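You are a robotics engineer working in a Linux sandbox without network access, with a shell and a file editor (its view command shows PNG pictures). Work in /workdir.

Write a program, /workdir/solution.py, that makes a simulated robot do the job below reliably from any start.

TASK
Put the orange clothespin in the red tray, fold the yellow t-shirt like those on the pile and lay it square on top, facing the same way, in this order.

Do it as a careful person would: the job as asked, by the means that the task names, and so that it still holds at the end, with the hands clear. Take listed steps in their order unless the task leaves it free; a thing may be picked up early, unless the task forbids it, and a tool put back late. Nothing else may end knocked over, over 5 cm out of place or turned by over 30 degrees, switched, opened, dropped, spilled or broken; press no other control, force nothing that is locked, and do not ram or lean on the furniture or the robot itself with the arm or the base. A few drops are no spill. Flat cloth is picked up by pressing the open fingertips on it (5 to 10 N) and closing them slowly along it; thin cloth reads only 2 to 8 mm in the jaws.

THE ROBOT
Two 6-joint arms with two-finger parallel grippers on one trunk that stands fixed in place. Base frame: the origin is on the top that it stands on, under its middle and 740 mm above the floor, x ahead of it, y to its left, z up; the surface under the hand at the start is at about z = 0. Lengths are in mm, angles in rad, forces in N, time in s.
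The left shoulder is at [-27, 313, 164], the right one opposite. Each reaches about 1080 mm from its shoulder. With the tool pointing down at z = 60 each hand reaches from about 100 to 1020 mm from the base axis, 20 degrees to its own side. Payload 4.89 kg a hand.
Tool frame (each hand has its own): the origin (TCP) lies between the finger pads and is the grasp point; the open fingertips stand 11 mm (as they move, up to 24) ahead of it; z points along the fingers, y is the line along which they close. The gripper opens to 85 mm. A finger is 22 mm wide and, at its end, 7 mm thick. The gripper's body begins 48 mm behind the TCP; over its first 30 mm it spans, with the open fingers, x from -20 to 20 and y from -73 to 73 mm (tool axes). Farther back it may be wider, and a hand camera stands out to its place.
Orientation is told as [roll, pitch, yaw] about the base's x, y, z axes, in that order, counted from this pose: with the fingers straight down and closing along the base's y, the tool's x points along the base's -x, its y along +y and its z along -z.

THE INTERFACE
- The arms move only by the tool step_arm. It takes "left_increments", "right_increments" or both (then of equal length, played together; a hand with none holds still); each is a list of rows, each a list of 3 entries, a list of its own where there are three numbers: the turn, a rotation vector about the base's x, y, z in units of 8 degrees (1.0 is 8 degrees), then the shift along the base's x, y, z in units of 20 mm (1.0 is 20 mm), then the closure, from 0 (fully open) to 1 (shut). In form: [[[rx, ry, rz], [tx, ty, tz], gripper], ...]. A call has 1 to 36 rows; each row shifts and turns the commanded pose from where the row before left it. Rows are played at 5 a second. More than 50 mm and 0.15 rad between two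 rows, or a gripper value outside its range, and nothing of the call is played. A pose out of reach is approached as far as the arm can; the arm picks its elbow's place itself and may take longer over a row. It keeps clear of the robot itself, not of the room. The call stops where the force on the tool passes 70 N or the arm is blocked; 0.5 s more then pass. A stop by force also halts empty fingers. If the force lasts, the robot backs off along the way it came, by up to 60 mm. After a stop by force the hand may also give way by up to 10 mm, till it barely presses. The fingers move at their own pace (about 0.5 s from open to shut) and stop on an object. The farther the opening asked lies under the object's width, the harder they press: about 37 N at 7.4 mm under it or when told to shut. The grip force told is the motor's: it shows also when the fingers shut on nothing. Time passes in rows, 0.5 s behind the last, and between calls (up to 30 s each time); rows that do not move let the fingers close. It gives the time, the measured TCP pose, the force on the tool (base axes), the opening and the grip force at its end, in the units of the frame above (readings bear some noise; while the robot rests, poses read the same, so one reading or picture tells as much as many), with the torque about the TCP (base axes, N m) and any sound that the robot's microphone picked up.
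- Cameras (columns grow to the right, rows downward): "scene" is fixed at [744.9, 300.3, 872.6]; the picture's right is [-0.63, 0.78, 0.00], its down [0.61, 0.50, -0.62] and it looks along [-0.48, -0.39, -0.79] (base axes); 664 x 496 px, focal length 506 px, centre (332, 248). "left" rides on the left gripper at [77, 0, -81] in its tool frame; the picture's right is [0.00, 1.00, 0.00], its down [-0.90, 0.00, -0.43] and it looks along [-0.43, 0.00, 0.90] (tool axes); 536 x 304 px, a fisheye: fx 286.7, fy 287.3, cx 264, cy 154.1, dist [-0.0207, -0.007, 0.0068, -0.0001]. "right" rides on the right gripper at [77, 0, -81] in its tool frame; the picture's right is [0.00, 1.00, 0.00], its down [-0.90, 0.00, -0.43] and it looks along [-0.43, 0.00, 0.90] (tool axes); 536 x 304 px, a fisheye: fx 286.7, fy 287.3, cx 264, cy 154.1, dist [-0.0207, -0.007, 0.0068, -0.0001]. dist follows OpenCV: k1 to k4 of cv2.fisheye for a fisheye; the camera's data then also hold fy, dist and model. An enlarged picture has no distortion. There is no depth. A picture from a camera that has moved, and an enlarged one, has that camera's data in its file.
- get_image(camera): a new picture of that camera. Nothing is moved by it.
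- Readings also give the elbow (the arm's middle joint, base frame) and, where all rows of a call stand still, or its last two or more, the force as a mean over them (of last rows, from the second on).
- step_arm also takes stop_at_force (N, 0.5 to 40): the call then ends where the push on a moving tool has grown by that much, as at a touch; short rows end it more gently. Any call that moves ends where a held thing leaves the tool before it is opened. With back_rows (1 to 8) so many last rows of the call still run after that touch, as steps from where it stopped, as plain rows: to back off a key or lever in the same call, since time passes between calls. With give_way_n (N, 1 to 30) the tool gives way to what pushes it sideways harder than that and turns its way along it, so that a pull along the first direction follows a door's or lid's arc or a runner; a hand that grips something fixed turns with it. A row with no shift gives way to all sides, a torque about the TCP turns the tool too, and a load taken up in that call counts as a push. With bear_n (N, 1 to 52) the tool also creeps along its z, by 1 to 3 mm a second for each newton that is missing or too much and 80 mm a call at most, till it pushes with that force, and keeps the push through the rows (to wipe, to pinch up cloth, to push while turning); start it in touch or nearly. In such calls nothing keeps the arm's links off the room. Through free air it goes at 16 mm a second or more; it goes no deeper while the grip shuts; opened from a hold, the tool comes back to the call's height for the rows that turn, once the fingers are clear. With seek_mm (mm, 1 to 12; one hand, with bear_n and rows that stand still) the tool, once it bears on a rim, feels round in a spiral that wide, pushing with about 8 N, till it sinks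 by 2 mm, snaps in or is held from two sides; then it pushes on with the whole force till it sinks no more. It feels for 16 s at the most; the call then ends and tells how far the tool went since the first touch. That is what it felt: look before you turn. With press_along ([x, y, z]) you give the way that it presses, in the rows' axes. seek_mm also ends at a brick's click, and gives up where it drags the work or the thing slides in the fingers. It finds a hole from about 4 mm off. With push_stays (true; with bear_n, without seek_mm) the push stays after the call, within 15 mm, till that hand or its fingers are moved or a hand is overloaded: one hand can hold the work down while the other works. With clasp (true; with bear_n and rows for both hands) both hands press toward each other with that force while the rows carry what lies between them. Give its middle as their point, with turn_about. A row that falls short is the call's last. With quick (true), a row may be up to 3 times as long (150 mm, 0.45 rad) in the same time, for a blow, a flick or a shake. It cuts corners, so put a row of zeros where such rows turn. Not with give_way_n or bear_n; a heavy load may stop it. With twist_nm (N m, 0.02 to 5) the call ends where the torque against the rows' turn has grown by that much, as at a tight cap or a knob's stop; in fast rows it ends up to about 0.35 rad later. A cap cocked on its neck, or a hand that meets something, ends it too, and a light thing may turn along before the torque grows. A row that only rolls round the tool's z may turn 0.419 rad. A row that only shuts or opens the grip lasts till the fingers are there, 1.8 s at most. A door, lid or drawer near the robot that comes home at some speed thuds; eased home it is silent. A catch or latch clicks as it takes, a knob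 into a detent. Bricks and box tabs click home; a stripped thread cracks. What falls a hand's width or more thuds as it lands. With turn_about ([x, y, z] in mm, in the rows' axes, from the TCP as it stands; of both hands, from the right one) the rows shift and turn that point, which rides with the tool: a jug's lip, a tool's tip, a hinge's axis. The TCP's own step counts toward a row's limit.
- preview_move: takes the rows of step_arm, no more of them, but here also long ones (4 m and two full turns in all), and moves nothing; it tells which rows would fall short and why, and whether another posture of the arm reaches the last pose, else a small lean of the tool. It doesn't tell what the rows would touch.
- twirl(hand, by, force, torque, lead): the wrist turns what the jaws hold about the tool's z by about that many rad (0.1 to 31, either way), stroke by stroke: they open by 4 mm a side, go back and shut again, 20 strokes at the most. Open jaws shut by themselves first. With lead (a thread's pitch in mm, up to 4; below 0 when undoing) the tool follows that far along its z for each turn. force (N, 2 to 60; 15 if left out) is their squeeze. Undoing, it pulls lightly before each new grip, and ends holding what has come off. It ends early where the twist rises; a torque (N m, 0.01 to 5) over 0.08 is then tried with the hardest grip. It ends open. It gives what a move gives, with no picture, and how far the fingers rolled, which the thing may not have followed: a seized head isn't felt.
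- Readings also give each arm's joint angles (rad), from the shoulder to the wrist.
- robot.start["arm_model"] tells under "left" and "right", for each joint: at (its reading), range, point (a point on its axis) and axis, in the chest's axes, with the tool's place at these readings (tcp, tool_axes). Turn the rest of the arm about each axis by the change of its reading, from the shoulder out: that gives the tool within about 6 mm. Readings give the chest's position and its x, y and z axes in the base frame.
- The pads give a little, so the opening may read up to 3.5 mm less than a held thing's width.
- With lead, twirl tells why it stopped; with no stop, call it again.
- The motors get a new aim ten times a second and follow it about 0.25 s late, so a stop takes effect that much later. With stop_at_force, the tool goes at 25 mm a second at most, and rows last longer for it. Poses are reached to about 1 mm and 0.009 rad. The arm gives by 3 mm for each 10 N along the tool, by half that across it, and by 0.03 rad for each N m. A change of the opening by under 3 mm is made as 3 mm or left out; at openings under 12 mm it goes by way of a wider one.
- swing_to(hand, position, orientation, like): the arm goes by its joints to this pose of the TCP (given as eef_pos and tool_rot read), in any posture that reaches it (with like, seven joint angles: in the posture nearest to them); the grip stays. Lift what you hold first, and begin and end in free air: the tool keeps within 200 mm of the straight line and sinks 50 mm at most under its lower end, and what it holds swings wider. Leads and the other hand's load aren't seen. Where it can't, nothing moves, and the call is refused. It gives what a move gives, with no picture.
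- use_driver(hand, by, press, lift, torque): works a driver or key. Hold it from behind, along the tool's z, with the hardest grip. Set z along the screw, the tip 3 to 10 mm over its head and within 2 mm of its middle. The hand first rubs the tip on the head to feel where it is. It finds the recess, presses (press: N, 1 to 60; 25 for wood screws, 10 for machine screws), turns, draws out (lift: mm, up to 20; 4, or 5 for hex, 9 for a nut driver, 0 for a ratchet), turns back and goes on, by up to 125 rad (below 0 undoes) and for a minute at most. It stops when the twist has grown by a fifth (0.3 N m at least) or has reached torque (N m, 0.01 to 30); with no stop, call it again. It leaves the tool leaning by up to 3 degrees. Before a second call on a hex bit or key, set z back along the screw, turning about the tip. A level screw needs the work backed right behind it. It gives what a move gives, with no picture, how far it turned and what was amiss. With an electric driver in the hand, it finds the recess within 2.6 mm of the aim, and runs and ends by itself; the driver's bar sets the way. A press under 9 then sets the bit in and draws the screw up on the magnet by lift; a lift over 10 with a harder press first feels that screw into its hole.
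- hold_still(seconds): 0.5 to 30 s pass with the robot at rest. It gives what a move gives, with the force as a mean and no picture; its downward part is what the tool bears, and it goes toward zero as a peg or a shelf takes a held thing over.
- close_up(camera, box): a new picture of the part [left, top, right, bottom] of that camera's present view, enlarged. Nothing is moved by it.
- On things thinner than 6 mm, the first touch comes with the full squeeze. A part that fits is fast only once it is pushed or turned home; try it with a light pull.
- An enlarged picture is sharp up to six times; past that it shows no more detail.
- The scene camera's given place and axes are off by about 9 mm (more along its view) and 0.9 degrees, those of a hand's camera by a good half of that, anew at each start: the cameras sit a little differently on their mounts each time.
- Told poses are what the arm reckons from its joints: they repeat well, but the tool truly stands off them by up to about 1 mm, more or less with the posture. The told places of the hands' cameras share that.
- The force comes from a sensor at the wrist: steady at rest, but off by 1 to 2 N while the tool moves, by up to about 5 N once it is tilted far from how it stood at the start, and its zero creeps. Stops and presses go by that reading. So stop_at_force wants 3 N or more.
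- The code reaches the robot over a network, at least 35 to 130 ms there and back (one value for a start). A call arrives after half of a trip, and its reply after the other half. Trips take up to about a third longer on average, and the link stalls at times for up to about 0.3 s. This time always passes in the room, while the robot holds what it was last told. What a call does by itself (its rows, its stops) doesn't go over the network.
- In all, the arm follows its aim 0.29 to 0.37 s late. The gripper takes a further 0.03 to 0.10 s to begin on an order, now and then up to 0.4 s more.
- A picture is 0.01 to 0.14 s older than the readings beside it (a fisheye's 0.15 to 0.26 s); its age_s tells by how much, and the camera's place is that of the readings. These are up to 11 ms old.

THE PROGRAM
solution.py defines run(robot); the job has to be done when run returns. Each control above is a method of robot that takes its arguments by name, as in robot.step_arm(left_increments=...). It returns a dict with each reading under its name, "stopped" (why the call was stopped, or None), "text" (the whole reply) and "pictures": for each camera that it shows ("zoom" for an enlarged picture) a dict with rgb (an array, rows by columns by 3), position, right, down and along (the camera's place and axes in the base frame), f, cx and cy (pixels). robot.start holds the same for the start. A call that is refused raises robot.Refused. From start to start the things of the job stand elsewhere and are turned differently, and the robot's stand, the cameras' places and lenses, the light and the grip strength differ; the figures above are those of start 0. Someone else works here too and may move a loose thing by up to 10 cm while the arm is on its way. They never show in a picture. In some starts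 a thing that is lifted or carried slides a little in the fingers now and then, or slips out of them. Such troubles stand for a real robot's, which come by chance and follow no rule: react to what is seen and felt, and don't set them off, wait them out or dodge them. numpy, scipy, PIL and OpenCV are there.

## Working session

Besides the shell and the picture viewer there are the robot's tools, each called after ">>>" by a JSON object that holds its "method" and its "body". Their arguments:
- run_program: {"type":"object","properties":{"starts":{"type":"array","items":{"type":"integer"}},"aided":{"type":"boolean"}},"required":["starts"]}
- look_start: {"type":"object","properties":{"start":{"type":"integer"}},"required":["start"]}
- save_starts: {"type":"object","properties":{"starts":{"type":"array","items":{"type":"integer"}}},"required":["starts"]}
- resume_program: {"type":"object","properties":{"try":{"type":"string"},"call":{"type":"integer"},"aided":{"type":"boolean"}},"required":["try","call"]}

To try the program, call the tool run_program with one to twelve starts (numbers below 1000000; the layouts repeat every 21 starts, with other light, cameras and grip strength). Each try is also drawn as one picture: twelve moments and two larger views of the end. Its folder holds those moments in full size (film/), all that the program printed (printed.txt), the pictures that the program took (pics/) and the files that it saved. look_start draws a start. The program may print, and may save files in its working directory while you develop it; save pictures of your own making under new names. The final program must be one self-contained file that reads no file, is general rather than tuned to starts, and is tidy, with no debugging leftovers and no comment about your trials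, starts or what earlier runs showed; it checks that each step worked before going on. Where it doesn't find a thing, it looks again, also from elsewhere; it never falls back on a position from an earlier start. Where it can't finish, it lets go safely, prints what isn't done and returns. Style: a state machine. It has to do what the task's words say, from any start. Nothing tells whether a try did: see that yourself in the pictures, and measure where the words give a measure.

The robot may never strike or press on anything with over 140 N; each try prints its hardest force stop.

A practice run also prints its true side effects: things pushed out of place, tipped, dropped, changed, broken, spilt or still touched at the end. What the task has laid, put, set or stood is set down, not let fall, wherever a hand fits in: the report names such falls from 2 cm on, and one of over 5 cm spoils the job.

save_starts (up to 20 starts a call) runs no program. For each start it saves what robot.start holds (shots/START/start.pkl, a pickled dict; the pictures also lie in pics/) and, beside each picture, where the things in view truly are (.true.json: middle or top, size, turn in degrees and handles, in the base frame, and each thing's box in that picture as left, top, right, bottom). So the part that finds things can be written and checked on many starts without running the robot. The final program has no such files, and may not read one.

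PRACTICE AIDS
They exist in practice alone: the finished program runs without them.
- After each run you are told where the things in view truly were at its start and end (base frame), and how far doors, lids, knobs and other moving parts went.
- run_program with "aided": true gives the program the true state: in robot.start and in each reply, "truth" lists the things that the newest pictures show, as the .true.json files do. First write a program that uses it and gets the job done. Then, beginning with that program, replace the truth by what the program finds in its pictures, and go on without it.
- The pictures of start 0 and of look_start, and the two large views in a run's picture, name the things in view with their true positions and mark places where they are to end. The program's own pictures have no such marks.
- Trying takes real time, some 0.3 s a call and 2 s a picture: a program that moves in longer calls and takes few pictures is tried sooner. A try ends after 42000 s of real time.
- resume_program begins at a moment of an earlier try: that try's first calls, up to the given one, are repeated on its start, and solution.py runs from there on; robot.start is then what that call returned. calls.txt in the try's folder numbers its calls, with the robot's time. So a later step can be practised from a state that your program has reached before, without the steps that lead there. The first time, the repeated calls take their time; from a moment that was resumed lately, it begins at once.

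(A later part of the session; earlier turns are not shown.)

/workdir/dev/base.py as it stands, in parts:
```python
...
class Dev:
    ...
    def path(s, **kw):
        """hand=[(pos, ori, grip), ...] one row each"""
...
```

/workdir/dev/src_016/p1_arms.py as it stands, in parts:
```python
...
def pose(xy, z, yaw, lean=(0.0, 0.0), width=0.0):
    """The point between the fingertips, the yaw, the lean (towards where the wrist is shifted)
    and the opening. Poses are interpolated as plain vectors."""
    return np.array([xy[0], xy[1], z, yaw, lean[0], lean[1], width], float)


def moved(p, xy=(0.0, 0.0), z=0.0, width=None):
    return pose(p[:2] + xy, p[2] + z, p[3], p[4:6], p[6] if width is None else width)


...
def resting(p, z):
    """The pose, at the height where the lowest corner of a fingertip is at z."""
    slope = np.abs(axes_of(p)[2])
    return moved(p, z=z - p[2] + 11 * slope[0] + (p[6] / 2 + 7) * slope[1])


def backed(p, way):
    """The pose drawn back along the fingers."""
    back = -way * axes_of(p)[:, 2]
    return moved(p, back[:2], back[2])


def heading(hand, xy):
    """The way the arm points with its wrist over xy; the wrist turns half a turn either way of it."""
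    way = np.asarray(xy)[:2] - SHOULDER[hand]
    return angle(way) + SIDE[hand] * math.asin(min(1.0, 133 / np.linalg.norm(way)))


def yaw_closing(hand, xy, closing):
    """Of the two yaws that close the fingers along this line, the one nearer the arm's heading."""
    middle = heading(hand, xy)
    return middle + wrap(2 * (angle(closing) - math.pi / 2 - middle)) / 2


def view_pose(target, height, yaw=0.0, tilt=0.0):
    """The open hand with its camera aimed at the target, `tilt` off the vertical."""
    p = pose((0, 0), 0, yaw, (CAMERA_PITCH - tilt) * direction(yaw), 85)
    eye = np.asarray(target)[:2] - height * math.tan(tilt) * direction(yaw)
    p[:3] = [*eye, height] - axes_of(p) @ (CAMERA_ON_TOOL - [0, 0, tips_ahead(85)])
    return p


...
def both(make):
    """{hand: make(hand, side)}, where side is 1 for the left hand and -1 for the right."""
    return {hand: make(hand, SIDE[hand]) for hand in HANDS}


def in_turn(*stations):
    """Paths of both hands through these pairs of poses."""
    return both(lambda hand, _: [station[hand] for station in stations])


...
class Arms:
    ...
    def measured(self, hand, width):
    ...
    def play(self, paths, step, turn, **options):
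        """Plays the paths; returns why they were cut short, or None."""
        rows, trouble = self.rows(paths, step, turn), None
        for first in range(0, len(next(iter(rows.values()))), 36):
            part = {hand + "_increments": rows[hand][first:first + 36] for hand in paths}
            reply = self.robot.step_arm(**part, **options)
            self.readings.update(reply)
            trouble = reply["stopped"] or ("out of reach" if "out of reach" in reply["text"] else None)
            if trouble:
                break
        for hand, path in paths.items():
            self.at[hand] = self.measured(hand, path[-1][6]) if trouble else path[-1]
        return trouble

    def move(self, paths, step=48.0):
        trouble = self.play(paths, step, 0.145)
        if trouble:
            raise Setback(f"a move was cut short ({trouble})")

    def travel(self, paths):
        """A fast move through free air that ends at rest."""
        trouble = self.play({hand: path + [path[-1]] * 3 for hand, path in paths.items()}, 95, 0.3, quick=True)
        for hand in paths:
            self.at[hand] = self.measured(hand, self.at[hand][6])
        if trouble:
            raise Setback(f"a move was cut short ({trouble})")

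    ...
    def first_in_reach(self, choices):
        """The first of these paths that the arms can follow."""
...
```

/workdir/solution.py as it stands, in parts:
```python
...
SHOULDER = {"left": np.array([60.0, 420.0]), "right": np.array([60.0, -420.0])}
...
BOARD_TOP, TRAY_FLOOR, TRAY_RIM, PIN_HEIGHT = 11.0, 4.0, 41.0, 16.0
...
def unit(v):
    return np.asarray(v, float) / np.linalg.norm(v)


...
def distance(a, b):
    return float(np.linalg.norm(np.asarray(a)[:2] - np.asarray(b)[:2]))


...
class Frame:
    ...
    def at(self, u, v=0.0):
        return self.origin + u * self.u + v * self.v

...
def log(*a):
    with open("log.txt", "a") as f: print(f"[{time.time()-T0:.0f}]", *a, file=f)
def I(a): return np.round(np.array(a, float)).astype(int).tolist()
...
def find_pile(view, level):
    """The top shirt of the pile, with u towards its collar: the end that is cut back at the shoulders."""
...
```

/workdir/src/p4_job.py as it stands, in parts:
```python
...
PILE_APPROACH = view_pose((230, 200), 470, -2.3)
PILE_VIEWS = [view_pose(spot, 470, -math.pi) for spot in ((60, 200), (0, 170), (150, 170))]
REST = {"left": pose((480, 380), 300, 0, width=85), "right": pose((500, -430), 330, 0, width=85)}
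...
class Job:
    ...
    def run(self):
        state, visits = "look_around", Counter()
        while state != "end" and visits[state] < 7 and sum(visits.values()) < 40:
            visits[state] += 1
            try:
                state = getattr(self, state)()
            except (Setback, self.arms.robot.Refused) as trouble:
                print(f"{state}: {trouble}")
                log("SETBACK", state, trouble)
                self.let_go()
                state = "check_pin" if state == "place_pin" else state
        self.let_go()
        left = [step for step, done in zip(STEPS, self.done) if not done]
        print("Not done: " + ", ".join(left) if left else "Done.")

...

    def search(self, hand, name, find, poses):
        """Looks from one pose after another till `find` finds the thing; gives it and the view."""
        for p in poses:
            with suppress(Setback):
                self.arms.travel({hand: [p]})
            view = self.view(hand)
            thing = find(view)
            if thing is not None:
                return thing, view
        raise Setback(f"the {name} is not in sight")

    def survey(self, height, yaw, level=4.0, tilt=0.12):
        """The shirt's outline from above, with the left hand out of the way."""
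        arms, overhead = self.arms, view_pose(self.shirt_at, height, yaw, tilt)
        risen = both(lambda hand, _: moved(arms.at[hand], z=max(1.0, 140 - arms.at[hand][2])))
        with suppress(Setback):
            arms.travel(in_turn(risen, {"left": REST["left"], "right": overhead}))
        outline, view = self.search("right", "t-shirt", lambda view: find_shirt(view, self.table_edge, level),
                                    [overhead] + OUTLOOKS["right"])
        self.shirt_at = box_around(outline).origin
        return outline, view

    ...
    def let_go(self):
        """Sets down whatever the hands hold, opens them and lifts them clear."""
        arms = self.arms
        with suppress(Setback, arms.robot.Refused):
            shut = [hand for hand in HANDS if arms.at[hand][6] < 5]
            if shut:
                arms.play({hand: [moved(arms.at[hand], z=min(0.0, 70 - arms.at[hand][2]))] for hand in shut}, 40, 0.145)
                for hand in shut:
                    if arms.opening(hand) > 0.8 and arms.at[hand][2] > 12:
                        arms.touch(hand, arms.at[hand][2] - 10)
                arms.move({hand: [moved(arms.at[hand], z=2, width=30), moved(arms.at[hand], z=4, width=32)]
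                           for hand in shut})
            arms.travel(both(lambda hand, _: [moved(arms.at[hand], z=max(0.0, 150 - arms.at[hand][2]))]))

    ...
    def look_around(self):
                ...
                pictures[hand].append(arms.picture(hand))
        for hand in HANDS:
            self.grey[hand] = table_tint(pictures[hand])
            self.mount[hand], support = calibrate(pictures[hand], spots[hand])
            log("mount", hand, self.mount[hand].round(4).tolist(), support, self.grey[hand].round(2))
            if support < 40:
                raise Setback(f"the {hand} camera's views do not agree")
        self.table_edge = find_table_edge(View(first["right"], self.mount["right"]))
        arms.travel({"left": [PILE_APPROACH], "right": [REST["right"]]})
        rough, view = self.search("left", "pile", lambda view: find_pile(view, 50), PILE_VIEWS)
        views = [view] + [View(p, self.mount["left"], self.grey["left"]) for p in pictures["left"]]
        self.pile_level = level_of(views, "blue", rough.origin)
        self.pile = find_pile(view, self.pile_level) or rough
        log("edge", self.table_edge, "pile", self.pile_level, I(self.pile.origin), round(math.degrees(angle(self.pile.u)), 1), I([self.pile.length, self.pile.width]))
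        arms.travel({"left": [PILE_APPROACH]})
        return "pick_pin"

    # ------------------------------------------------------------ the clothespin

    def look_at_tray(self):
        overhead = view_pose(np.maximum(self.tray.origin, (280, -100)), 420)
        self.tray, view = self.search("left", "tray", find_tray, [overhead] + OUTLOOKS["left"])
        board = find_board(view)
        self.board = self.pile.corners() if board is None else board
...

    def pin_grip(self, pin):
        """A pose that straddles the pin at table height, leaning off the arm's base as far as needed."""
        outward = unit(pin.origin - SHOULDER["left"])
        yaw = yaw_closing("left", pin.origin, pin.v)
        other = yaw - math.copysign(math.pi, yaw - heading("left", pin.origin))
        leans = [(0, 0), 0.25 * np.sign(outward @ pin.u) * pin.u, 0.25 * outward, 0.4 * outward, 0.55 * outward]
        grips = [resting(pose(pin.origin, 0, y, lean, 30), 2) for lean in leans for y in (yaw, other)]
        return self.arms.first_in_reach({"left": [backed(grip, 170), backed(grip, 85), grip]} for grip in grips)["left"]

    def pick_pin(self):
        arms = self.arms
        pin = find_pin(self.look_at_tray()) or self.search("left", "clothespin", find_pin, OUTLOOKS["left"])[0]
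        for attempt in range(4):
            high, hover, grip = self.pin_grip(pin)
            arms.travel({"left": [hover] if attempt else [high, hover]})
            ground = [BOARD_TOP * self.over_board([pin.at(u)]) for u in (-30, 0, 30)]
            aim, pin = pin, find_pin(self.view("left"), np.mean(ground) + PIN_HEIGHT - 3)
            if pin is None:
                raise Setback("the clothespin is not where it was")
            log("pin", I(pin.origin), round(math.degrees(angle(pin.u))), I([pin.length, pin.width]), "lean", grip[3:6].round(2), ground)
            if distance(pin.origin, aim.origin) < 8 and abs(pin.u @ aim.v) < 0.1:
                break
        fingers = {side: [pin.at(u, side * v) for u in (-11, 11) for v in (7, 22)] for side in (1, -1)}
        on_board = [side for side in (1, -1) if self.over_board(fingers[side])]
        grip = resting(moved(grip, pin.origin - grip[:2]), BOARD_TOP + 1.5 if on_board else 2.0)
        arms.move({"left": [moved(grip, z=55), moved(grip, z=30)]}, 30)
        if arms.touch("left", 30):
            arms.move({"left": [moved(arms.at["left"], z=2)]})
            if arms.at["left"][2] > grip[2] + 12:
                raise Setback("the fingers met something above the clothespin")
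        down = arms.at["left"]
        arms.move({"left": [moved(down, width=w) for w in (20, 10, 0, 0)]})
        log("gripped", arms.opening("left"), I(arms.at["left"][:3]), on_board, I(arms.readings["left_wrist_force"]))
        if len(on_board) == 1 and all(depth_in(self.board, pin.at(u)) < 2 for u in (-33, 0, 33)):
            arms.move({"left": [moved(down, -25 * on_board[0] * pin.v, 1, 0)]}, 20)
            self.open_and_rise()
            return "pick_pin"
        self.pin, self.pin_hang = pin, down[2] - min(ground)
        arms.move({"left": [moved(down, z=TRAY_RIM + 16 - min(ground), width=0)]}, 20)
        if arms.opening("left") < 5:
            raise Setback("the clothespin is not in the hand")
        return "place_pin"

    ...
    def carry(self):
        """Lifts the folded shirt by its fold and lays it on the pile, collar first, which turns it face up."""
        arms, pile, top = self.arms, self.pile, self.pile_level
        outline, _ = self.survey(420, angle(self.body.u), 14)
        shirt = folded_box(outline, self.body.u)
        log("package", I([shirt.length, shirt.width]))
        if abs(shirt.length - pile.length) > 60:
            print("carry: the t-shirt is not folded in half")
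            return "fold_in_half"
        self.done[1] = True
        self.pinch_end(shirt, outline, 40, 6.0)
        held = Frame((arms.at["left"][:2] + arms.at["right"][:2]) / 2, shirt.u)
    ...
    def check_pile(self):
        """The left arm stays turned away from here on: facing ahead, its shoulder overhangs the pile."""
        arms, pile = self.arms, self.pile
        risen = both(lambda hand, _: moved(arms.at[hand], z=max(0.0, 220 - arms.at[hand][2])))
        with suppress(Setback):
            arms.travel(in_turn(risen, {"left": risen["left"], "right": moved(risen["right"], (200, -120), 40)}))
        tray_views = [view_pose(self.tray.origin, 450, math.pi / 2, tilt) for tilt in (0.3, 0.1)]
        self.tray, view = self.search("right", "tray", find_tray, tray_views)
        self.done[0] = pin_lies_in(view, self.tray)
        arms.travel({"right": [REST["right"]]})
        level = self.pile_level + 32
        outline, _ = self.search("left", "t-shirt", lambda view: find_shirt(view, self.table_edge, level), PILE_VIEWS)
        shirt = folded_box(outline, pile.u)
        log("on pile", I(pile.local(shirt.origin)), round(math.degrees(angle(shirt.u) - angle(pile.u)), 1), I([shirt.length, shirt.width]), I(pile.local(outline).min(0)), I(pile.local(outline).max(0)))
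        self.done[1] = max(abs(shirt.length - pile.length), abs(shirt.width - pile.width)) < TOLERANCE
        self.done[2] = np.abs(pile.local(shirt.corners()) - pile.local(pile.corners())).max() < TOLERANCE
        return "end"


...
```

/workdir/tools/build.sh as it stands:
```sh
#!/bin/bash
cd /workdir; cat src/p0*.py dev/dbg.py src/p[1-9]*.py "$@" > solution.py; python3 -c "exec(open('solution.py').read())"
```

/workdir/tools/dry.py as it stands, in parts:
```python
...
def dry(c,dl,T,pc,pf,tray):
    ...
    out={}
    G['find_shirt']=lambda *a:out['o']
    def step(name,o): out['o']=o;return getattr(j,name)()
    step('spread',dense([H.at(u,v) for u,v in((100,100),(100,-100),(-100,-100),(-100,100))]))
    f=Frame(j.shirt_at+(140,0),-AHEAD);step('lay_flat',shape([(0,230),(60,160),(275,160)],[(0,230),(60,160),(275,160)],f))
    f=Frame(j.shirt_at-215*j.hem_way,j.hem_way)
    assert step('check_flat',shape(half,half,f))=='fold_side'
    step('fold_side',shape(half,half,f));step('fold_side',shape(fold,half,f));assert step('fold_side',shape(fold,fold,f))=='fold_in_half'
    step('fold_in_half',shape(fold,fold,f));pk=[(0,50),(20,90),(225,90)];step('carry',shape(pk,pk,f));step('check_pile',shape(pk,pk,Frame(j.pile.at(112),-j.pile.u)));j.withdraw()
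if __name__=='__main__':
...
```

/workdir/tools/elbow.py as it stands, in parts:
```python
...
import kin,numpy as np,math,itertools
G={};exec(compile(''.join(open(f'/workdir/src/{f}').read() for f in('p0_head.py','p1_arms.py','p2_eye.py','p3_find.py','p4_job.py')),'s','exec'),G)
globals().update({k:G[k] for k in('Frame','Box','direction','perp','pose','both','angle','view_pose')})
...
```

```bash
cd /workdir && cat > tools/ed.py <<'E'
class F:
    def __init__(s,p): s.p='/workdir/src/'+p;s.s=open(s.p).read()
    def rep(s,a,b):
        assert s.s.count(a)==1,(s.s.count(a),a);s.s=s.s.replace(a,b);s.save()
    def between(s,a,b,new):
        i=s.s.index(a);j=s.s.index(b,i);s.s=s.s[:i]+new+s.s[j:];s.save()
    def save(s): open(s.p,'w').write(s.s)
E
python3 - <<'E'
exec(open('/workdir/tools/ed.py').read())
f=F('p4_job.py')
f.between('    def pin_grip','    def pick_pin','''    def pin_grip(self, pin):
        """Poses that come down astride the pin, leaning off the arm's base so that reach is to spare."""
        outward = unit(pin.origin - SHOULDER["left"])
        along, across = (way * np.sign(outward @ way) for way in (pin.u, pin.v))
        yaw = yaw_closing("left", pin.origin, pin.v)
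        other = yaw - math.copysign(math.pi, yaw - heading("left", pin.origin))
        leans = sorted(itertools.product((0, 0.25, 0.42, 0.58), (0, 0.14, 0.28)), key=lambda lean: lean[0] + 2 * lean[1])
        grips = [resting(pose(pin.origin, 0, y, a * along + b * across, 30), 2) for a, b in leans for y in (yaw, other)]
        choices = ({"left": [backed(grip, 170), backed(grip, 85), grip, moved(grip, -9 * outward, -5)]} for grip in grips)
        return self.arms.first_in_reach(choices)["left"][:3]

''')
f.rep('distance(pin.origin, aim.origin) < 8 and','distance(pin.origin, aim.origin) < 7 and')
f.rep('''        self.pin, self.pin_hang = pin, down[2] - min(ground)
        arms.move({"left": [moved(down, z=TRAY_RIM + 16 - min(ground), width=0)]}, 20)''','''        self.pin, self.pin_hang = pin, down[2] - ground[1]
        arms.move({"left": [moved(down, z=TRAY_RIM + 18 - ground[1], width=0)]}, 20)''')
f.between('        arms.travel({"left": [PILE_APPROACH], "right": [REST["right"]]})\n        rough','        views = [view]','''        rough, view = self.look_at_pile(50)
''')
f.rep('''        arms.travel({"left": [PILE_APPROACH]})
        return "pick_pin"
''','''        return "pick_pin"

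    def look_at_pile(self, level):
        self.arms.travel({"left": [PILE_APPROACH], "right": [REST["right"]]})
        found = self.search("left", "pile", lambda view: find_pile(view, level), PILE_VIEWS)
        self.arms.travel({"left": [PILE_APPROACH]})
        return found
''')
f.rep('''        arms, pile, top = self.arms, self.pile, self.pile_level
''','''        self.rise()
        self.pile, _ = self.look_at_pile(self.pile_level)
        arms, pile, top = self.arms, self.pile, self.pile_level
''')
f.rep('''        arms, overhead = self.arms, view_pose(self.shirt_at, height, yaw, tilt)
        risen = both(lambda hand, _: moved(arms.at[hand], z=max(1.0, 140 - arms.at[hand][2])))
        with suppress(Setback):
            arms.travel(in_turn(risen, {"left": REST["left"], "right": overhead}))
''','''        overhead = view_pose(self.shirt_at, height, yaw, tilt)
        with suppress(Setback):
            self.arms.travel(in_turn(self.raised(140), {"left": REST["left"], "right": overhead}))
''')
f.rep('''    def search(self''','''    def raised(self, height):
        """Both hands where they are, but no lower than this."""
        return both(lambda hand, _: moved(self.arms.at[hand], z=max(0.0, height - self.arms.at[hand][2])))

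    def search(self''')
f.rep('''        self.rise()
''','')
f.rep('''self.arms.travel({"left": [PILE_APPROACH], "right": [REST["right"]]})''','''self.arms.travel(in_turn(self.raised(260), {"left": PILE_APPROACH, "right": REST["right"]}))''')
f.rep('''arms.travel(both(lambda hand, _: [moved(arms.at[hand], z=max(0.0, 150 - arms.at[hand][2]))]))''','''arms.travel(in_turn(self.raised(150)))''')
f.rep('''risen = both(lambda hand, _: moved(arms.at[hand], z=max(0.0, 220 - arms.at[hand][2])))''','''risen = self.raised(220)''')
f=F('p1_arms.py')
f.rep('''        for hand, path in paths.items():
            self.at[hand] = self.measured(hand, path[-1][6]) if trouble else path[-1]
        return trouble
''','''        reached = {hand: self.measured(hand, path[-1][6]) for hand, path in paths.items()}
        lag = max(np.linalg.norm(reached[hand][:3] - path[-1][:3]) for hand, path in paths.items())
        log("LAG", round(lag, 1), trouble, {h: ((reached[h] - p[-1])[:3].round().tolist(), I(p[-1][:3])) for h, p in paths.items()}, reply["text"].split("chest axes")[-1][50:400]) if lag > 5 or trouble else None
        trouble = trouble or ("out of reach" if lag > 15 else None)
        self.at.update(reached if trouble else {hand: path[-1] for hand, path in paths.items()})
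        return trouble
''')
E
tools/build.sh && sed -i 's/sum(visits.values()) < 40/sum(visits.values()) < 20/' solution.py && sed -i 's/;j.withdraw()//; s/^    out={}/    out={};G["find_pile"]=lambda *a:j.pile;G["find_tray"]=lambda *a:j.tray;G["pin_lies_in"]=lambda *a:True/' tools/dry.py && python3 tools/dry.py 0 20 19 4 6 2>&1 | cut -c1-260
```

```text
0
     cuffs [[403, -378], [392, -576]] holding [ 4.030e+02 -3.780e+02  1.427e+01 -1.630e+00  2.000e-02  3.500e-01
  0.000e+00] [391, -598, 108]
     place [330, -280] 52 hem [[395, -40], [395, -360]]
     leans [array([-0.45, -0.3 ]), array([0.25, 0.  ])]
20
     cuffs [[363, -427], [492, -577]] holding [ 3.6271e+02 -4.2735e+02  1.4270e+01 -8.6000e-01 -2.3000e-01  2.6000e-01
  0.0000e+00] [507, -594, 108]
   ['take_cuffs:913', 'spread:922', 'step:50'] {'arms': (7, 'w2', 'upper', 2)}
   ['pinch:702', 'take_cuffs:914', 'spread:922', 'step:50'] {'arms': (7, 'w2', 'upper', 0)}
   ['pinch:711', 'take_cuffs:914', 'spread:922', 'step:50'] {'arms': (10, 'w2', 'upper', 0)}
     place [330, -270] 52 hem [[395, -40], [395, -360]]
     leans [array([-0.45, -0.3 ]), array([ 0.25, -0.  ])]
   ['carry:1084', 'step:50'] {'lself': (6, 'cam', 'link', 1)}
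   ['release:724', 'carry:1086', 'step:50'] {'lself': (9, 'cam', 'link', 0)}
19
     cuffs [[416, -457], [446, -653]] holding [ 4.1569e+02 -4.5676e+02  1.4270e+01 -1.4200e+00 -5.0000e-02  3.5000e-01
  0.0000e+00] [449, -674, 108]
     place [330, -270] 52 hem [[395, -40], [395, -360]]
     leans [array([-0.45, -0.3 ]), array([0.25, 0.  ])]
4
     cuffs [[288, -344], [326, -539]] holding [ 2.8846e+02 -3.4429e+02  1.4270e+01 -1.3800e+00  3.8000e-01  3.4000e-01
  0.0000e+00] [540, -220, 400]
     place [310, -250] 60 hem [[375, -40], [375, -360]]
     leans [array([-0.45, -0.3 ]), array([ 0.62, -0.  ])]
6
     cuffs [[223, -333], [294, -518]] holding [ 2.2323e+02 -3.3259e+02  1.4270e+01 -1.2100e+00  3.3000e-01  3.3000e-01
  0.0000e+00] [540, -220, 400]
   ['take_cuffs:915', 'spread:922', 'step:50'] {'arms': (1, 'w3', 'link', 1)}
   ['pinch:702', 'take_cuffs:916', 'spread:922', 'step:50'] {'arms': (1, 'w3', 'link', 0)}
   ['pinch:711', 'take_cuffs:916', 'spread:922', 'step:50'] {'arms': (1, 'w3', 'link', 0)}
     place [250, -240] 56 hem [[325, -40], [325, -360]]
     leans [array([-0.45, -0.3 ]), array([0.5 , 0.15])]
   ['carry:1084', 'step:50'] {'arms': (8, 'w1', 'w2', 2)}
   ['release:724', 'carry:1086', 'step:50'] {'arms': (5, 'w1', 'w2', 3), 'rpole': (10, 'cam', 3)}
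   ['check_pile:1094', 'step:50'] {'arms': (5, 'w1', 'w2', 0), 'rpole': (11, 'cam', 0)}
```

>>> {"method": "run_program", "body": {"starts": [111,118,109,102,105,108,110,114,116,119,100,101]}}

```text
start 111: the program ran to its end; ended at 257 s after 162 calls; force stops 2, the hardest at 330 N; side effects: none; picture: runs/019_start111/film.png
truly, at the start (base frame, mm): orange clothespin middle [181.0, 339.0, 17.0], turned -129.0 degrees; red tray inside top [198.0, 221.0, 15.0], turned 27.0 degrees; yellow t-shirt middle [284.0, -415.0, 28.0], its own corners (two of the hem, then the upper outer ends) [[221.0, -398.0, 2.0], [250.0, -485.0, 2.0], [281.0, -512.0, 1.0], [239.0, -333.0, 1.0]], the middle of its top edge [384.0, -434.0, 2.0], 20% lying open; red tray middle [198.0, 221.0, 26.0], turned 27.0 degrees
truly, at the end (base frame, mm): orange clothespin middle [198.0, 222.0, 23.0], turned -103.0 degrees; red tray inside top [198.0, 221.0, 15.0], turned 27.0 degrees; yellow t-shirt middle [517.0, -180.0, 8.0], its own corners (two of the hem, then the upper outer ends) [[377.0, 17.0, 6.0], [304.0, -294.0, 9.0], [597.0, -426.0, 16.0], [600.0, 22.0, 18.0]], the middle of its top edge [525.0, -208.0, 2.0], 68% lying open; red tray middle [198.0, 221.0, 26.0], turned 27.0 degrees
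truly, parts that move: fabric dyes drawer slides from 0 (shut) to 241 (open) mm: 0 at the start, 0 to 0 on the way, 0 at the end; cedar blocks drawer slides from 0 (shut) to 241 (open) mm: 0 at the start, 0 to 0 on the way, 0 at the end
spread: a move was cut short (out of reach)
spread: a move was cut short (out of reach)
spread: the t-shirt is not where it was
spread: the t-shirt is not where it was
spread: the t-shirt is not where it was
spread: the t-shirt is not where it was
spread: the t-shirt is not where it was
Not done: fold the t-shirt, lay it square on the pile

start 118: the program ran to its end; ended at 192 s after 124 calls; force stops 0; side effects: none; picture: runs/019_start118/film.png
truly, at the start (base frame, mm): orange clothespin middle [257.0, 260.0, 19.0], turned 172.0 degrees; red tray inside top [368.0, 240.0, 11.0], turned 62.0 degrees; yellow t-shirt middle [474.0, -429.0, 28.0], its own corners (two of the hem, then the upper outer ends) [[413.0, -406.0, 2.0], [434.0, -495.0, 2.0], [462.0, -525.0, 1.0], [438.0, -343.0, 1.0]], the middle of its top edge [572.0, -458.0, 2.0], 20% lying open; red tray middle [369.0, 240.0, 22.0], turned 62.0 degrees
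truly, at the end (base frame, mm): orange clothespin middle [383.0, 262.0, 17.0], turned -144.0 degrees; red tray inside top [372.0, 252.0, 11.0], turned 80.0 degrees; yellow t-shirt middle [83.0, 207.0, 66.0], its own corners (two of the hem, then the upper outer ends) [[176.0, 304.0, 48.0], [163.0, 145.0, 61.0], [144.0, 188.0, 82.0], [126.0, 206.0, 70.0]], the middle of its top edge [194.0, 223.0, 54.0], 30% lying open; folded blue t-shirt middle [98.0, 199.0, 42.0], turned -88.0 degrees; folded green t-shirt middle [97.0, 203.0, 21.0], turned -90.0 degrees; laundry board middle [153.0, 203.0, 6.0], turned -89.0 degrees
Done.

start 109: the program ran to its end; ended at 225 s after 144 calls; force stops 0; side effects: none; picture: runs/019_start109/film.png
truly, at the start (base frame, mm): orange clothespin middle [188.0, 341.0, 8.0], turned 80.0 degrees; red tray inside top [218.0, 191.0, 15.0], turned 100.0 degrees; yellow t-shirt middle [334.0, -436.0, 28.0], its own corners (two of the hem, then the upper outer ends) [[274.0, -409.0, 2.0], [289.0, -500.0, 2.0], [315.0, -531.0, 1.0], [303.0, -348.0, 1.0]], the middle of its top edge [429.0, -472.0, 2.0], 21% lying open; empty can middle [540.0, 670.0, 161.0], turned -30.0 degrees; empty can middle [465.0, 670.0, 161.0], turned 10.0 degrees; canning lid middle [380.0, 680.0, 211.0], turned -10.0 degrees; empty can middle [540.0, 755.0, 161.0], turned 50.0 degrees; new apple sauce jar middle [380.0, 680.0, 157.0], turned -10.0 degrees; canning lid middle [280.0, 680.0, 211.0], turned -10.0 degrees; new plum jam jar middle [280.0, 680.0, 157.0], turned -10.0 degrees
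truly, at the end (base frame, mm): orange clothespin middle [219.0, 190.0, 23.0], turned 49.0 degrees; red tray inside top [218.0, 191.0, 15.0], turned 100.0 degrees; yellow t-shirt middle [452.0, -40.0, 31.0], its own corners (two of the hem, then the upper outer ends) [[461.0, -18.0, 1.0], [464.0, 10.0, 2.0], [443.0, -21.0, 16.0], [469.0, -100.0, 6.0]], the middle of its top edge [399.0, -48.0, 26.0], 17% lying open; red tray middle [218.0, 191.0, 26.0], turned 100.0 degrees; laundry board middle [60.0, 205.0, 6.0], turned -90.0 degrees; roller parts board middle [535.0, 175.0, -248.0], turned -90.0 degrees
spread: a move was cut short (stopped in row 12 (right hand): the held thing left the tool; the commanded pose is now the measured one)
spread: a move was cut short (stopped in row 11 (right hand): the held thing left the tool; the commanded pose is now the measured one)
spread: the t-shirt is not where it was
spread: the t-shirt is not where it was
spread: the t-shirt is not where it was
spread: the t-shirt is not where it was
spread: the t-shirt is not where it was
Not done: fold the t-shirt, lay it square on the pile

start 102: the program ran to its end; ended at 205 s after 122 calls; force stops 0; side effects: none; picture: runs/019_start102/film.png
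truly, at the start (base frame, mm): orange clothespin middle [326.0, 321.0, 15.0], turned -46.0 degrees; red tray inside top [359.0, 193.0, 13.0], turned 63.0 degrees; yellow t-shirt middle [431.0, -464.0, 28.0], its own corners (two of the hem, then the upper outer ends) [[381.0, -423.0, 2.0], [372.0, -514.0, 2.0], [389.0, -551.0, 1.0], [424.0, -371.0, 1.0]], the middle of its top edge [515.0, -523.0, 2.0], 20% lying open; red tray middle [361.0, 193.0, 24.0], turned 63.0 degrees
truly, at the end (base frame, mm): orange clothespin middle [394.0, 219.0, 17.0], turned -60.0 degrees; red tray inside top [382.0, 212.0, 10.0], turned 80.0 degrees; yellow t-shirt middle [87.0, 210.0, 65.0], its own corners (two of the hem, then the upper outer ends) [[185.0, 298.0, 40.0], [163.0, 125.0, 57.0], [115.0, 236.0, 58.0], [148.0, 172.0, 68.0]], the middle of its top edge [204.0, 224.0, 54.0], 29% lying open; folded blue t-shirt middle [105.0, 204.0, 42.0], turned -92.0 degrees; folded green t-shirt middle [104.0, 205.0, 21.0], turned -95.0 degrees; laundry board middle [160.0, 204.0, 6.0], turned -93.0 degrees
Done.

start 105: the program ran to its end; ended at 181 s after 120 calls; force stops 0; side effects: none; picture: runs/019_start105/film.png
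truly, at the start (base frame, mm): orange clothespin middle [370.0, 253.0, 8.0], turned 159.0 degrees; red tray inside top [288.0, 155.0, 15.0], turned -90.0 degrees; yellow t-shirt middle [424.0, -478.0, 28.0], its own corners (two of the hem, then the upper outer ends) [[373.0, -437.0, 2.0], [365.0, -528.0, 2.0], [383.0, -566.0, 1.0], [416.0, -385.0, 1.0]], the middle of its top edge [508.0, -537.0, 2.0], 20% lying open; red tray middle [288.0, 155.0, 26.0], turned -90.0 degrees
truly, at the end (base frame, mm): orange clothespin middle [288.0, 155.0, 23.0], turned 139.0 degrees; red tray inside top [288.0, 155.0, 15.0], turned -90.0 degrees; yellow t-shirt middle [434.0, -34.0, 34.0], its own corners (two of the hem, then the upper outer ends) [[376.0, 10.0, 2.0], [411.0, -105.0, 2.0], [518.0, -66.0, 1.0], [443.0, 18.0, 33.0]], the middle of its top edge [403.0, -45.0, 1.0], 15% lying open; red tray middle [288.0, 155.0, 26.0], turned -90.0 degrees; laundry board middle [160.0, 205.0, 6.0], turned -90.0 degrees; folded blue t-shirt middle [105.0, 202.0, 42.0], turned -89.0 degrees; folded green t-shirt middle [103.0, 205.0, 21.0], turned -91.0 degrees
spread: a move was cut short (stopped in row 12 (right hand): the held thing left the tool; the commanded pose is now the measured one)
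spread: the t-shirt is not where it was
spread: the t-shirt is not where it was
spread: the t-shirt is not where it was
spread: the t-shirt is not where it was
spread: the t-shirt is not where it was
spread: the t-shirt is not where it was
Not done: fold the t-shirt, lay it square on the pile

start 108: the program ran to its end; ended at 211 s after 129 calls; force stops 0; side effects: none; picture: runs/019_start108/film.png
truly, at the start (base frame, mm): orange clothespin middle [280.0, 365.0, 8.0], turned 152.0 degrees; red tray inside top [318.0, 188.0, 15.0], turned 160.0 degrees; yellow t-shirt middle [496.0, -462.0, 28.0], its own corners (two of the hem, then the upper outer ends) [[431.0, -450.0, 2.0], [467.0, -534.0, 2.0], [500.0, -559.0, 1.0], [444.0, -384.0, 1.0]], the middle of its top edge [597.0, -473.0, 2.0], 20% lying open; canning lid middle [480.0, 680.0, 211.0], turned -10.0 degrees; empty can middle [565.0, 670.0, 161.0], turned 10.0 degrees; canning lid middle [380.0, 680.0, 211.0], turned -10.0 degrees; new apple sauce jar middle [480.0, 680.0, 157.0], turned -10.0 degrees; empty can middle [640.0, 670.0, 161.0], turned -30.0 degrees; empty can middle [640.0, 755.0, 161.0], turned 50.0 degrees; new plum jam jar middle [380.0, 680.0, 157.0], turned -10.0 degrees; jar sealer head middle [120.0, 771.0, 287.0], slid to 0.2 (shut 0.0, open 36.0); jar sealer middle [165.0, 780.0, 230.0], turned 0.0 degrees
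truly, at the end (base frame, mm): orange clothespin middle [317.0, 187.0, 23.0], turned 110.0 degrees; red tray inside top [318.0, 188.0, 15.0], turned 160.0 degrees; yellow t-shirt middle [87.0, 203.0, 68.0], its own corners (two of the hem, then the upper outer ends) [[182.0, 283.0, 54.0], [147.0, 150.0, 67.0], [126.0, 219.0, 69.0], [122.0, 177.0, 77.0]], the middle of its top edge [203.0, 216.0, 54.0], 28% lying open; folded blue t-shirt middle [105.0, 202.0, 42.0], turned -89.0 degrees; folded green t-shirt middle [103.0, 205.0, 21.0], turned -91.0 degrees; laundry board middle [160.0, 205.0, 6.0], turned -90.0 degrees
truly, parts that move: jar sealer head slides from 0 (shut) to 36 (open) mm: 0.2 at the start, 0.2 to 0.2 on the way, 0.2 at the end
Done.

start 110: the program ran to its end; ended at 287 s after 182 calls; force stops 0; side effects: wj tee is still touched; picture: runs/019_start110/film.png
truly, at the start (base frame, mm): orange clothespin middle [294.0, 262.0, 19.0], turned -108.0 degrees; red tray inside top [288.0, 155.0, 15.0], turned -90.0 degrees; yellow t-shirt middle [513.0, -473.0, 28.0], its own corners (two of the hem, then the upper outer ends) [[451.0, -452.0, 2.0], [475.0, -540.0, 2.0], [505.0, -569.0, 1.0], [473.0, -388.0, 1.0]], the middle of its top edge [612.0, -498.0, 2.0], 21% lying open; red tray middle [288.0, 155.0, 26.0], turned -90.0 degrees
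truly, at the end (base frame, mm): orange clothespin middle [288.0, 155.0, 23.0], turned -139.0 degrees; red tray inside top [288.0, 155.0, 15.0], turned -90.0 degrees; yellow t-shirt middle [280.0, -385.0, 18.0], its own corners (two of the hem, then the upper outer ends) [[222.0, -430.0, 4.0], [281.0, -453.0, 7.0], [255.0, -376.0, 18.0], [337.0, -381.0, 7.0]], the middle of its top edge [240.0, -439.0, 2.0], 18% lying open
fold_in_half: a move was cut short (out of reach)
carry: the t-shirt is not folded in half
carry: the t-shirt is not folded in half
fold_in_half: a move was cut short (out of reach)
fold_in_half: a move was cut short (stopped in row 9 (left hand): the arm was blocked (arm near the other arm); the commanded pose is now the measured one)
fold_in_half: a move was cut short (out of reach)
fold_in_half: a move was cut short (out of reach)
Not done: fold the t-shirt, lay it square on the pile

start 114: the program ran to its end; ended at 221 s after 132 calls; force stops 0; side effects: none; picture: runs/019_start114/film.png
truly, at the start (base frame, mm): orange clothespin middle [353.0, 222.0, 8.0], turned -176.0 degrees; red tray inside top [282.0, 125.0, 15.0], turned -93.0 degrees; yellow t-shirt middle [495.0, -509.0, 28.0], its own corners (two of the hem, then the upper outer ends) [[431.0, -500.0, 2.0], [470.0, -583.0, 2.0], [504.0, -606.0, 1.0], [441.0, -434.0, 1.0]], the middle of its top edge [597.0, -517.0, 2.0], 20% lying open; red tray middle [282.0, 125.0, 26.0], turned -93.0 degrees
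truly, at the end (base frame, mm): orange clothespin middle [282.0, 126.0, 23.0], turned -143.0 degrees; red tray inside top [282.0, 125.0, 15.0], turned -93.0 degrees; yellow t-shirt middle [83.0, 186.0, 64.0], its own corners (two of the hem, then the upper outer ends) [[179.0, 269.0, 55.0], [155.0, 127.0, 57.0], [132.0, 212.0, 60.0], [146.0, 163.0, 63.0]], the middle of its top edge [202.0, 192.0, 54.0], 30% lying open; folded blue t-shirt middle [101.0, 181.0, 42.0], turned -91.0 degrees; folded green t-shirt middle [100.0, 182.0, 21.0], turned -94.0 degrees; laundry board middle [156.0, 181.0, 6.0], turned -93.0 degrees; red tray middle [282.0, 125.0, 26.0], turned -93.0 degrees
Done.

start 116: the program ran to its end; ended at 198 s after 124 calls; force stops 0; side effects: none; picture: runs/019_start116/film.png
truly, at the start (base frame, mm): orange clothespin middle [283.0, 317.0, 15.0], turned -129.0 degrees; red tray inside top [309.0, 174.0, 15.0], turned 175.0 degrees; yellow t-shirt middle [493.0, -485.0, 28.0], its own corners (two of the hem, then the upper outer ends) [[428.0, -485.0, 2.0], [479.0, -561.0, 2.0], [516.0, -579.0, 1.0], [428.0, -418.0, 1.0]], the middle of its top edge [595.0, -477.0, 2.0], 21% lying open; red tray middle [309.0, 174.0, 26.0], turned 175.0 degrees
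truly, at the end (base frame, mm): orange clothespin middle [311.0, 173.0, 23.0], turned -127.0 degrees; red tray inside top [309.0, 174.0, 15.0], turned 175.0 degrees; yellow t-shirt middle [86.0, 195.0, 66.0], its own corners (two of the hem, then the upper outer ends) [[177.0, 300.0, 51.0], [152.0, 131.0, 69.0], [121.0, 223.0, 62.0], [151.0, 163.0, 74.0]], the middle of its top edge [202.0, 209.0, 54.0], 30% lying open; folded blue t-shirt middle [104.0, 192.0, 42.0], turned -89.0 degrees; folded green t-shirt middle [102.0, 195.0, 21.0], turned -92.0 degrees; laundry board middle [159.0, 195.0, 6.0], turned -90.0 degrees; red tray middle [309.0, 174.0, 26.0], turned 175.0 degrees
Done.

start 119: the program ran to its end; ended at 227 s after 138 calls; force stops 0; side effects: wj tee is still touched; picture: runs/019_start119/film.png
truly, at the start (base frame, mm): orange clothespin middle [317.0, 343.0, 7.0], turned -173.0 degrees; red tray inside top [315.0, 192.0, 15.0], turned 2.0 degrees; yellow t-shirt middle [438.0, -468.0, 28.0], its own corners (two of the hem, then the upper outer ends) [[374.0, -454.0, 2.0], [408.0, -540.0, 2.0], [440.0, -565.0, 1.0], [389.0, -389.0, 1.0]], the middle of its top edge [539.0, -483.0, 2.0], 20% lying open; canning lid middle [480.0, 680.0, 211.0], turned -10.0 degrees; canning lid middle [380.0, 680.0, 211.0], turned -10.0 degrees; new apple sauce jar middle [480.0, 680.0, 157.0], turned -10.0 degrees; new plum jam jar middle [380.0, 680.0, 157.0], turned -10.0 degrees; empty can middle [565.0, 670.0, 161.0], turned 10.0 degrees; empty can middle [640.0, 670.0, 161.0], turned -30.0 degrees; empty can middle [640.0, 755.0, 161.0], turned 50.0 degrees; jar sealer middle [165.0, 780.0, 230.0], turned 0.0 degrees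; red tray middle [315.0, 192.0, 26.0], turned 2.0 degrees
truly, at the end (base frame, mm): orange clothespin middle [316.0, 190.0, 22.0], turned -140.0 degrees; red tray inside top [315.0, 192.0, 15.0], turned 2.0 degrees; yellow t-shirt middle [91.0, 226.0, 64.0], its own corners (two of the hem, then the upper outer ends) [[189.0, 320.0, 34.0], [146.0, 153.0, 59.0], [120.0, 213.0, 62.0], [147.0, 216.0, 70.0]], the middle of its top edge [211.0, 239.0, 54.0], 31% lying open; folded blue t-shirt middle [103.0, 224.0, 42.0], turned -93.0 degrees; folded green t-shirt middle [101.0, 224.0, 21.0], turned -95.0 degrees; laundry board middle [158.0, 223.0, 6.0], turned -94.0 degrees; red tray middle [315.0, 192.0, 26.0], turned 2.0 degrees
Done.

start 100: the program ran to its end; ended at 189 s after 136 calls; force stops 0; side effects: none; picture: runs/019_start100/film.png
truly, at the start (base frame, mm): orange clothespin middle [276.0, 321.0, 15.0], turned 161.0 degrees; red tray inside top [283.0, 139.0, 15.0], turned -94.0 degrees; yellow t-shirt middle [480.0, -428.0, 28.0], its own corners (two of the hem, then the upper outer ends) [[427.0, -390.0, 2.0], [424.0, -481.0, 2.0], [444.0, -517.0, 1.0], [466.0, -335.0, 1.0]], the middle of its top edge [567.0, -481.0, 2.0], 20% lying open; red tray middle [283.0, 139.0, 26.0], turned -94.0 degrees
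truly, at the end (base frame, mm): orange clothespin middle [284.0, 139.0, 23.0], turned 137.0 degrees; red tray inside top [283.0, 139.0, 15.0], turned -94.0 degrees; yellow t-shirt middle [455.0, -180.0, 8.0], its own corners (two of the hem, then the upper outer ends) [[290.0, -5.0, 2.0], [277.0, -314.0, 2.0], [525.0, -417.0, 4.0], [537.0, 13.0, 7.0]], the middle of its top edge [443.0, -200.0, 2.0], 65% lying open; red tray middle [283.0, 139.0, 26.0], turned -94.0 degrees; laundry board middle [159.0, 197.0, 6.0], turned -94.0 degrees; folded blue t-shirt middle [104.0, 198.0, 42.0], turned -93.0 degrees; folded green t-shirt middle [102.0, 198.0, 21.0], turned -95.0 degrees
lay_flat: a move was cut short (out of reach)
lay_flat: a move was cut short (out of reach)
lay_flat: a move was cut short (out of reach)
lay_flat: a move was cut short (out of reach)
lay_flat: a move was cut short (out of reach)
lay_flat: a move was cut short (out of reach)
lay_flat: a move was cut short (out of reach)
Not done: fold the t-shirt, lay it square on the pile

start 101: the program ran to its end; ended at 240 s after 134 calls; force stops 0; side effects: none; picture: runs/019_start101/film.png
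truly, at the start (base frame, mm): orange clothespin middle [301.0, 363.0, 8.0], turned -174.0 degrees; red tray inside top [339.0, 190.0, 15.0], turned 85.0 degrees; yellow t-shirt middle [502.0, -462.0, 28.0], its own corners (two of the hem, then the upper outer ends) [[437.0, -458.0, 2.0], [483.0, -537.0, 2.0], [519.0, -557.0, 1.0], [442.0, -391.0, 1.0]], the middle of its top edge [604.0, -461.0, 2.0], 20% lying open; canning lid middle [480.0, 680.0, 211.0], turned -10.0 degrees; canning lid middle [380.0, 680.0, 211.0], turned -10.0 degrees; empty can middle [565.0, 670.0, 161.0], turned 10.0 degrees; new apple sauce jar middle [480.0, 680.0, 157.0], turned -10.0 degrees; new plum jam jar middle [380.0, 680.0, 157.0], turned -10.0 degrees; empty can middle [640.0, 670.0, 161.0], turned -30.0 degrees; empty can middle [640.0, 755.0, 161.0], turned 50.0 degrees; jar sealer pump middle [235.0, 800.0, 256.0], slid to -0.0 (shut 0.0, open 40.0)
truly, at the end (base frame, mm): orange clothespin middle [339.0, 191.0, 23.0], turned -146.0 degrees; red tray inside top [339.0, 190.0, 15.0], turned 85.0 degrees; yellow t-shirt middle [618.0, -190.0, 7.0], its own corners (two of the hem, then the upper outer ends) [[495.0, -215.0, 16.0], [666.0, -399.0, 6.0], [438.0, -292.0, 8.0], [666.0, -22.0, 32.0]], the middle of its top edge [536.0, -51.0, 2.0], 55% lying open; red tray middle [339.0, 190.0, 26.0], turned 85.0 degrees
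truly, parts that move: jar sealer pump slides from 0 (shut) to 40 (open) mm: -0 at the start, -0 to -0 on the way, -0 at the end
spread: a move was cut short (stopped in row 13 (right hand): the held thing left the tool; the commanded pose is now the measured one)
spread: the t-shirt is not where it was
lay_flat: the hem does not lie open
lay_flat: the hem does not lie open
spread: the t-shirt is not where it was
spread: the t-shirt is not where it was
spread: the t-shirt is not where it was
Not done: fold the t-shirt, lay it square on the pile
```

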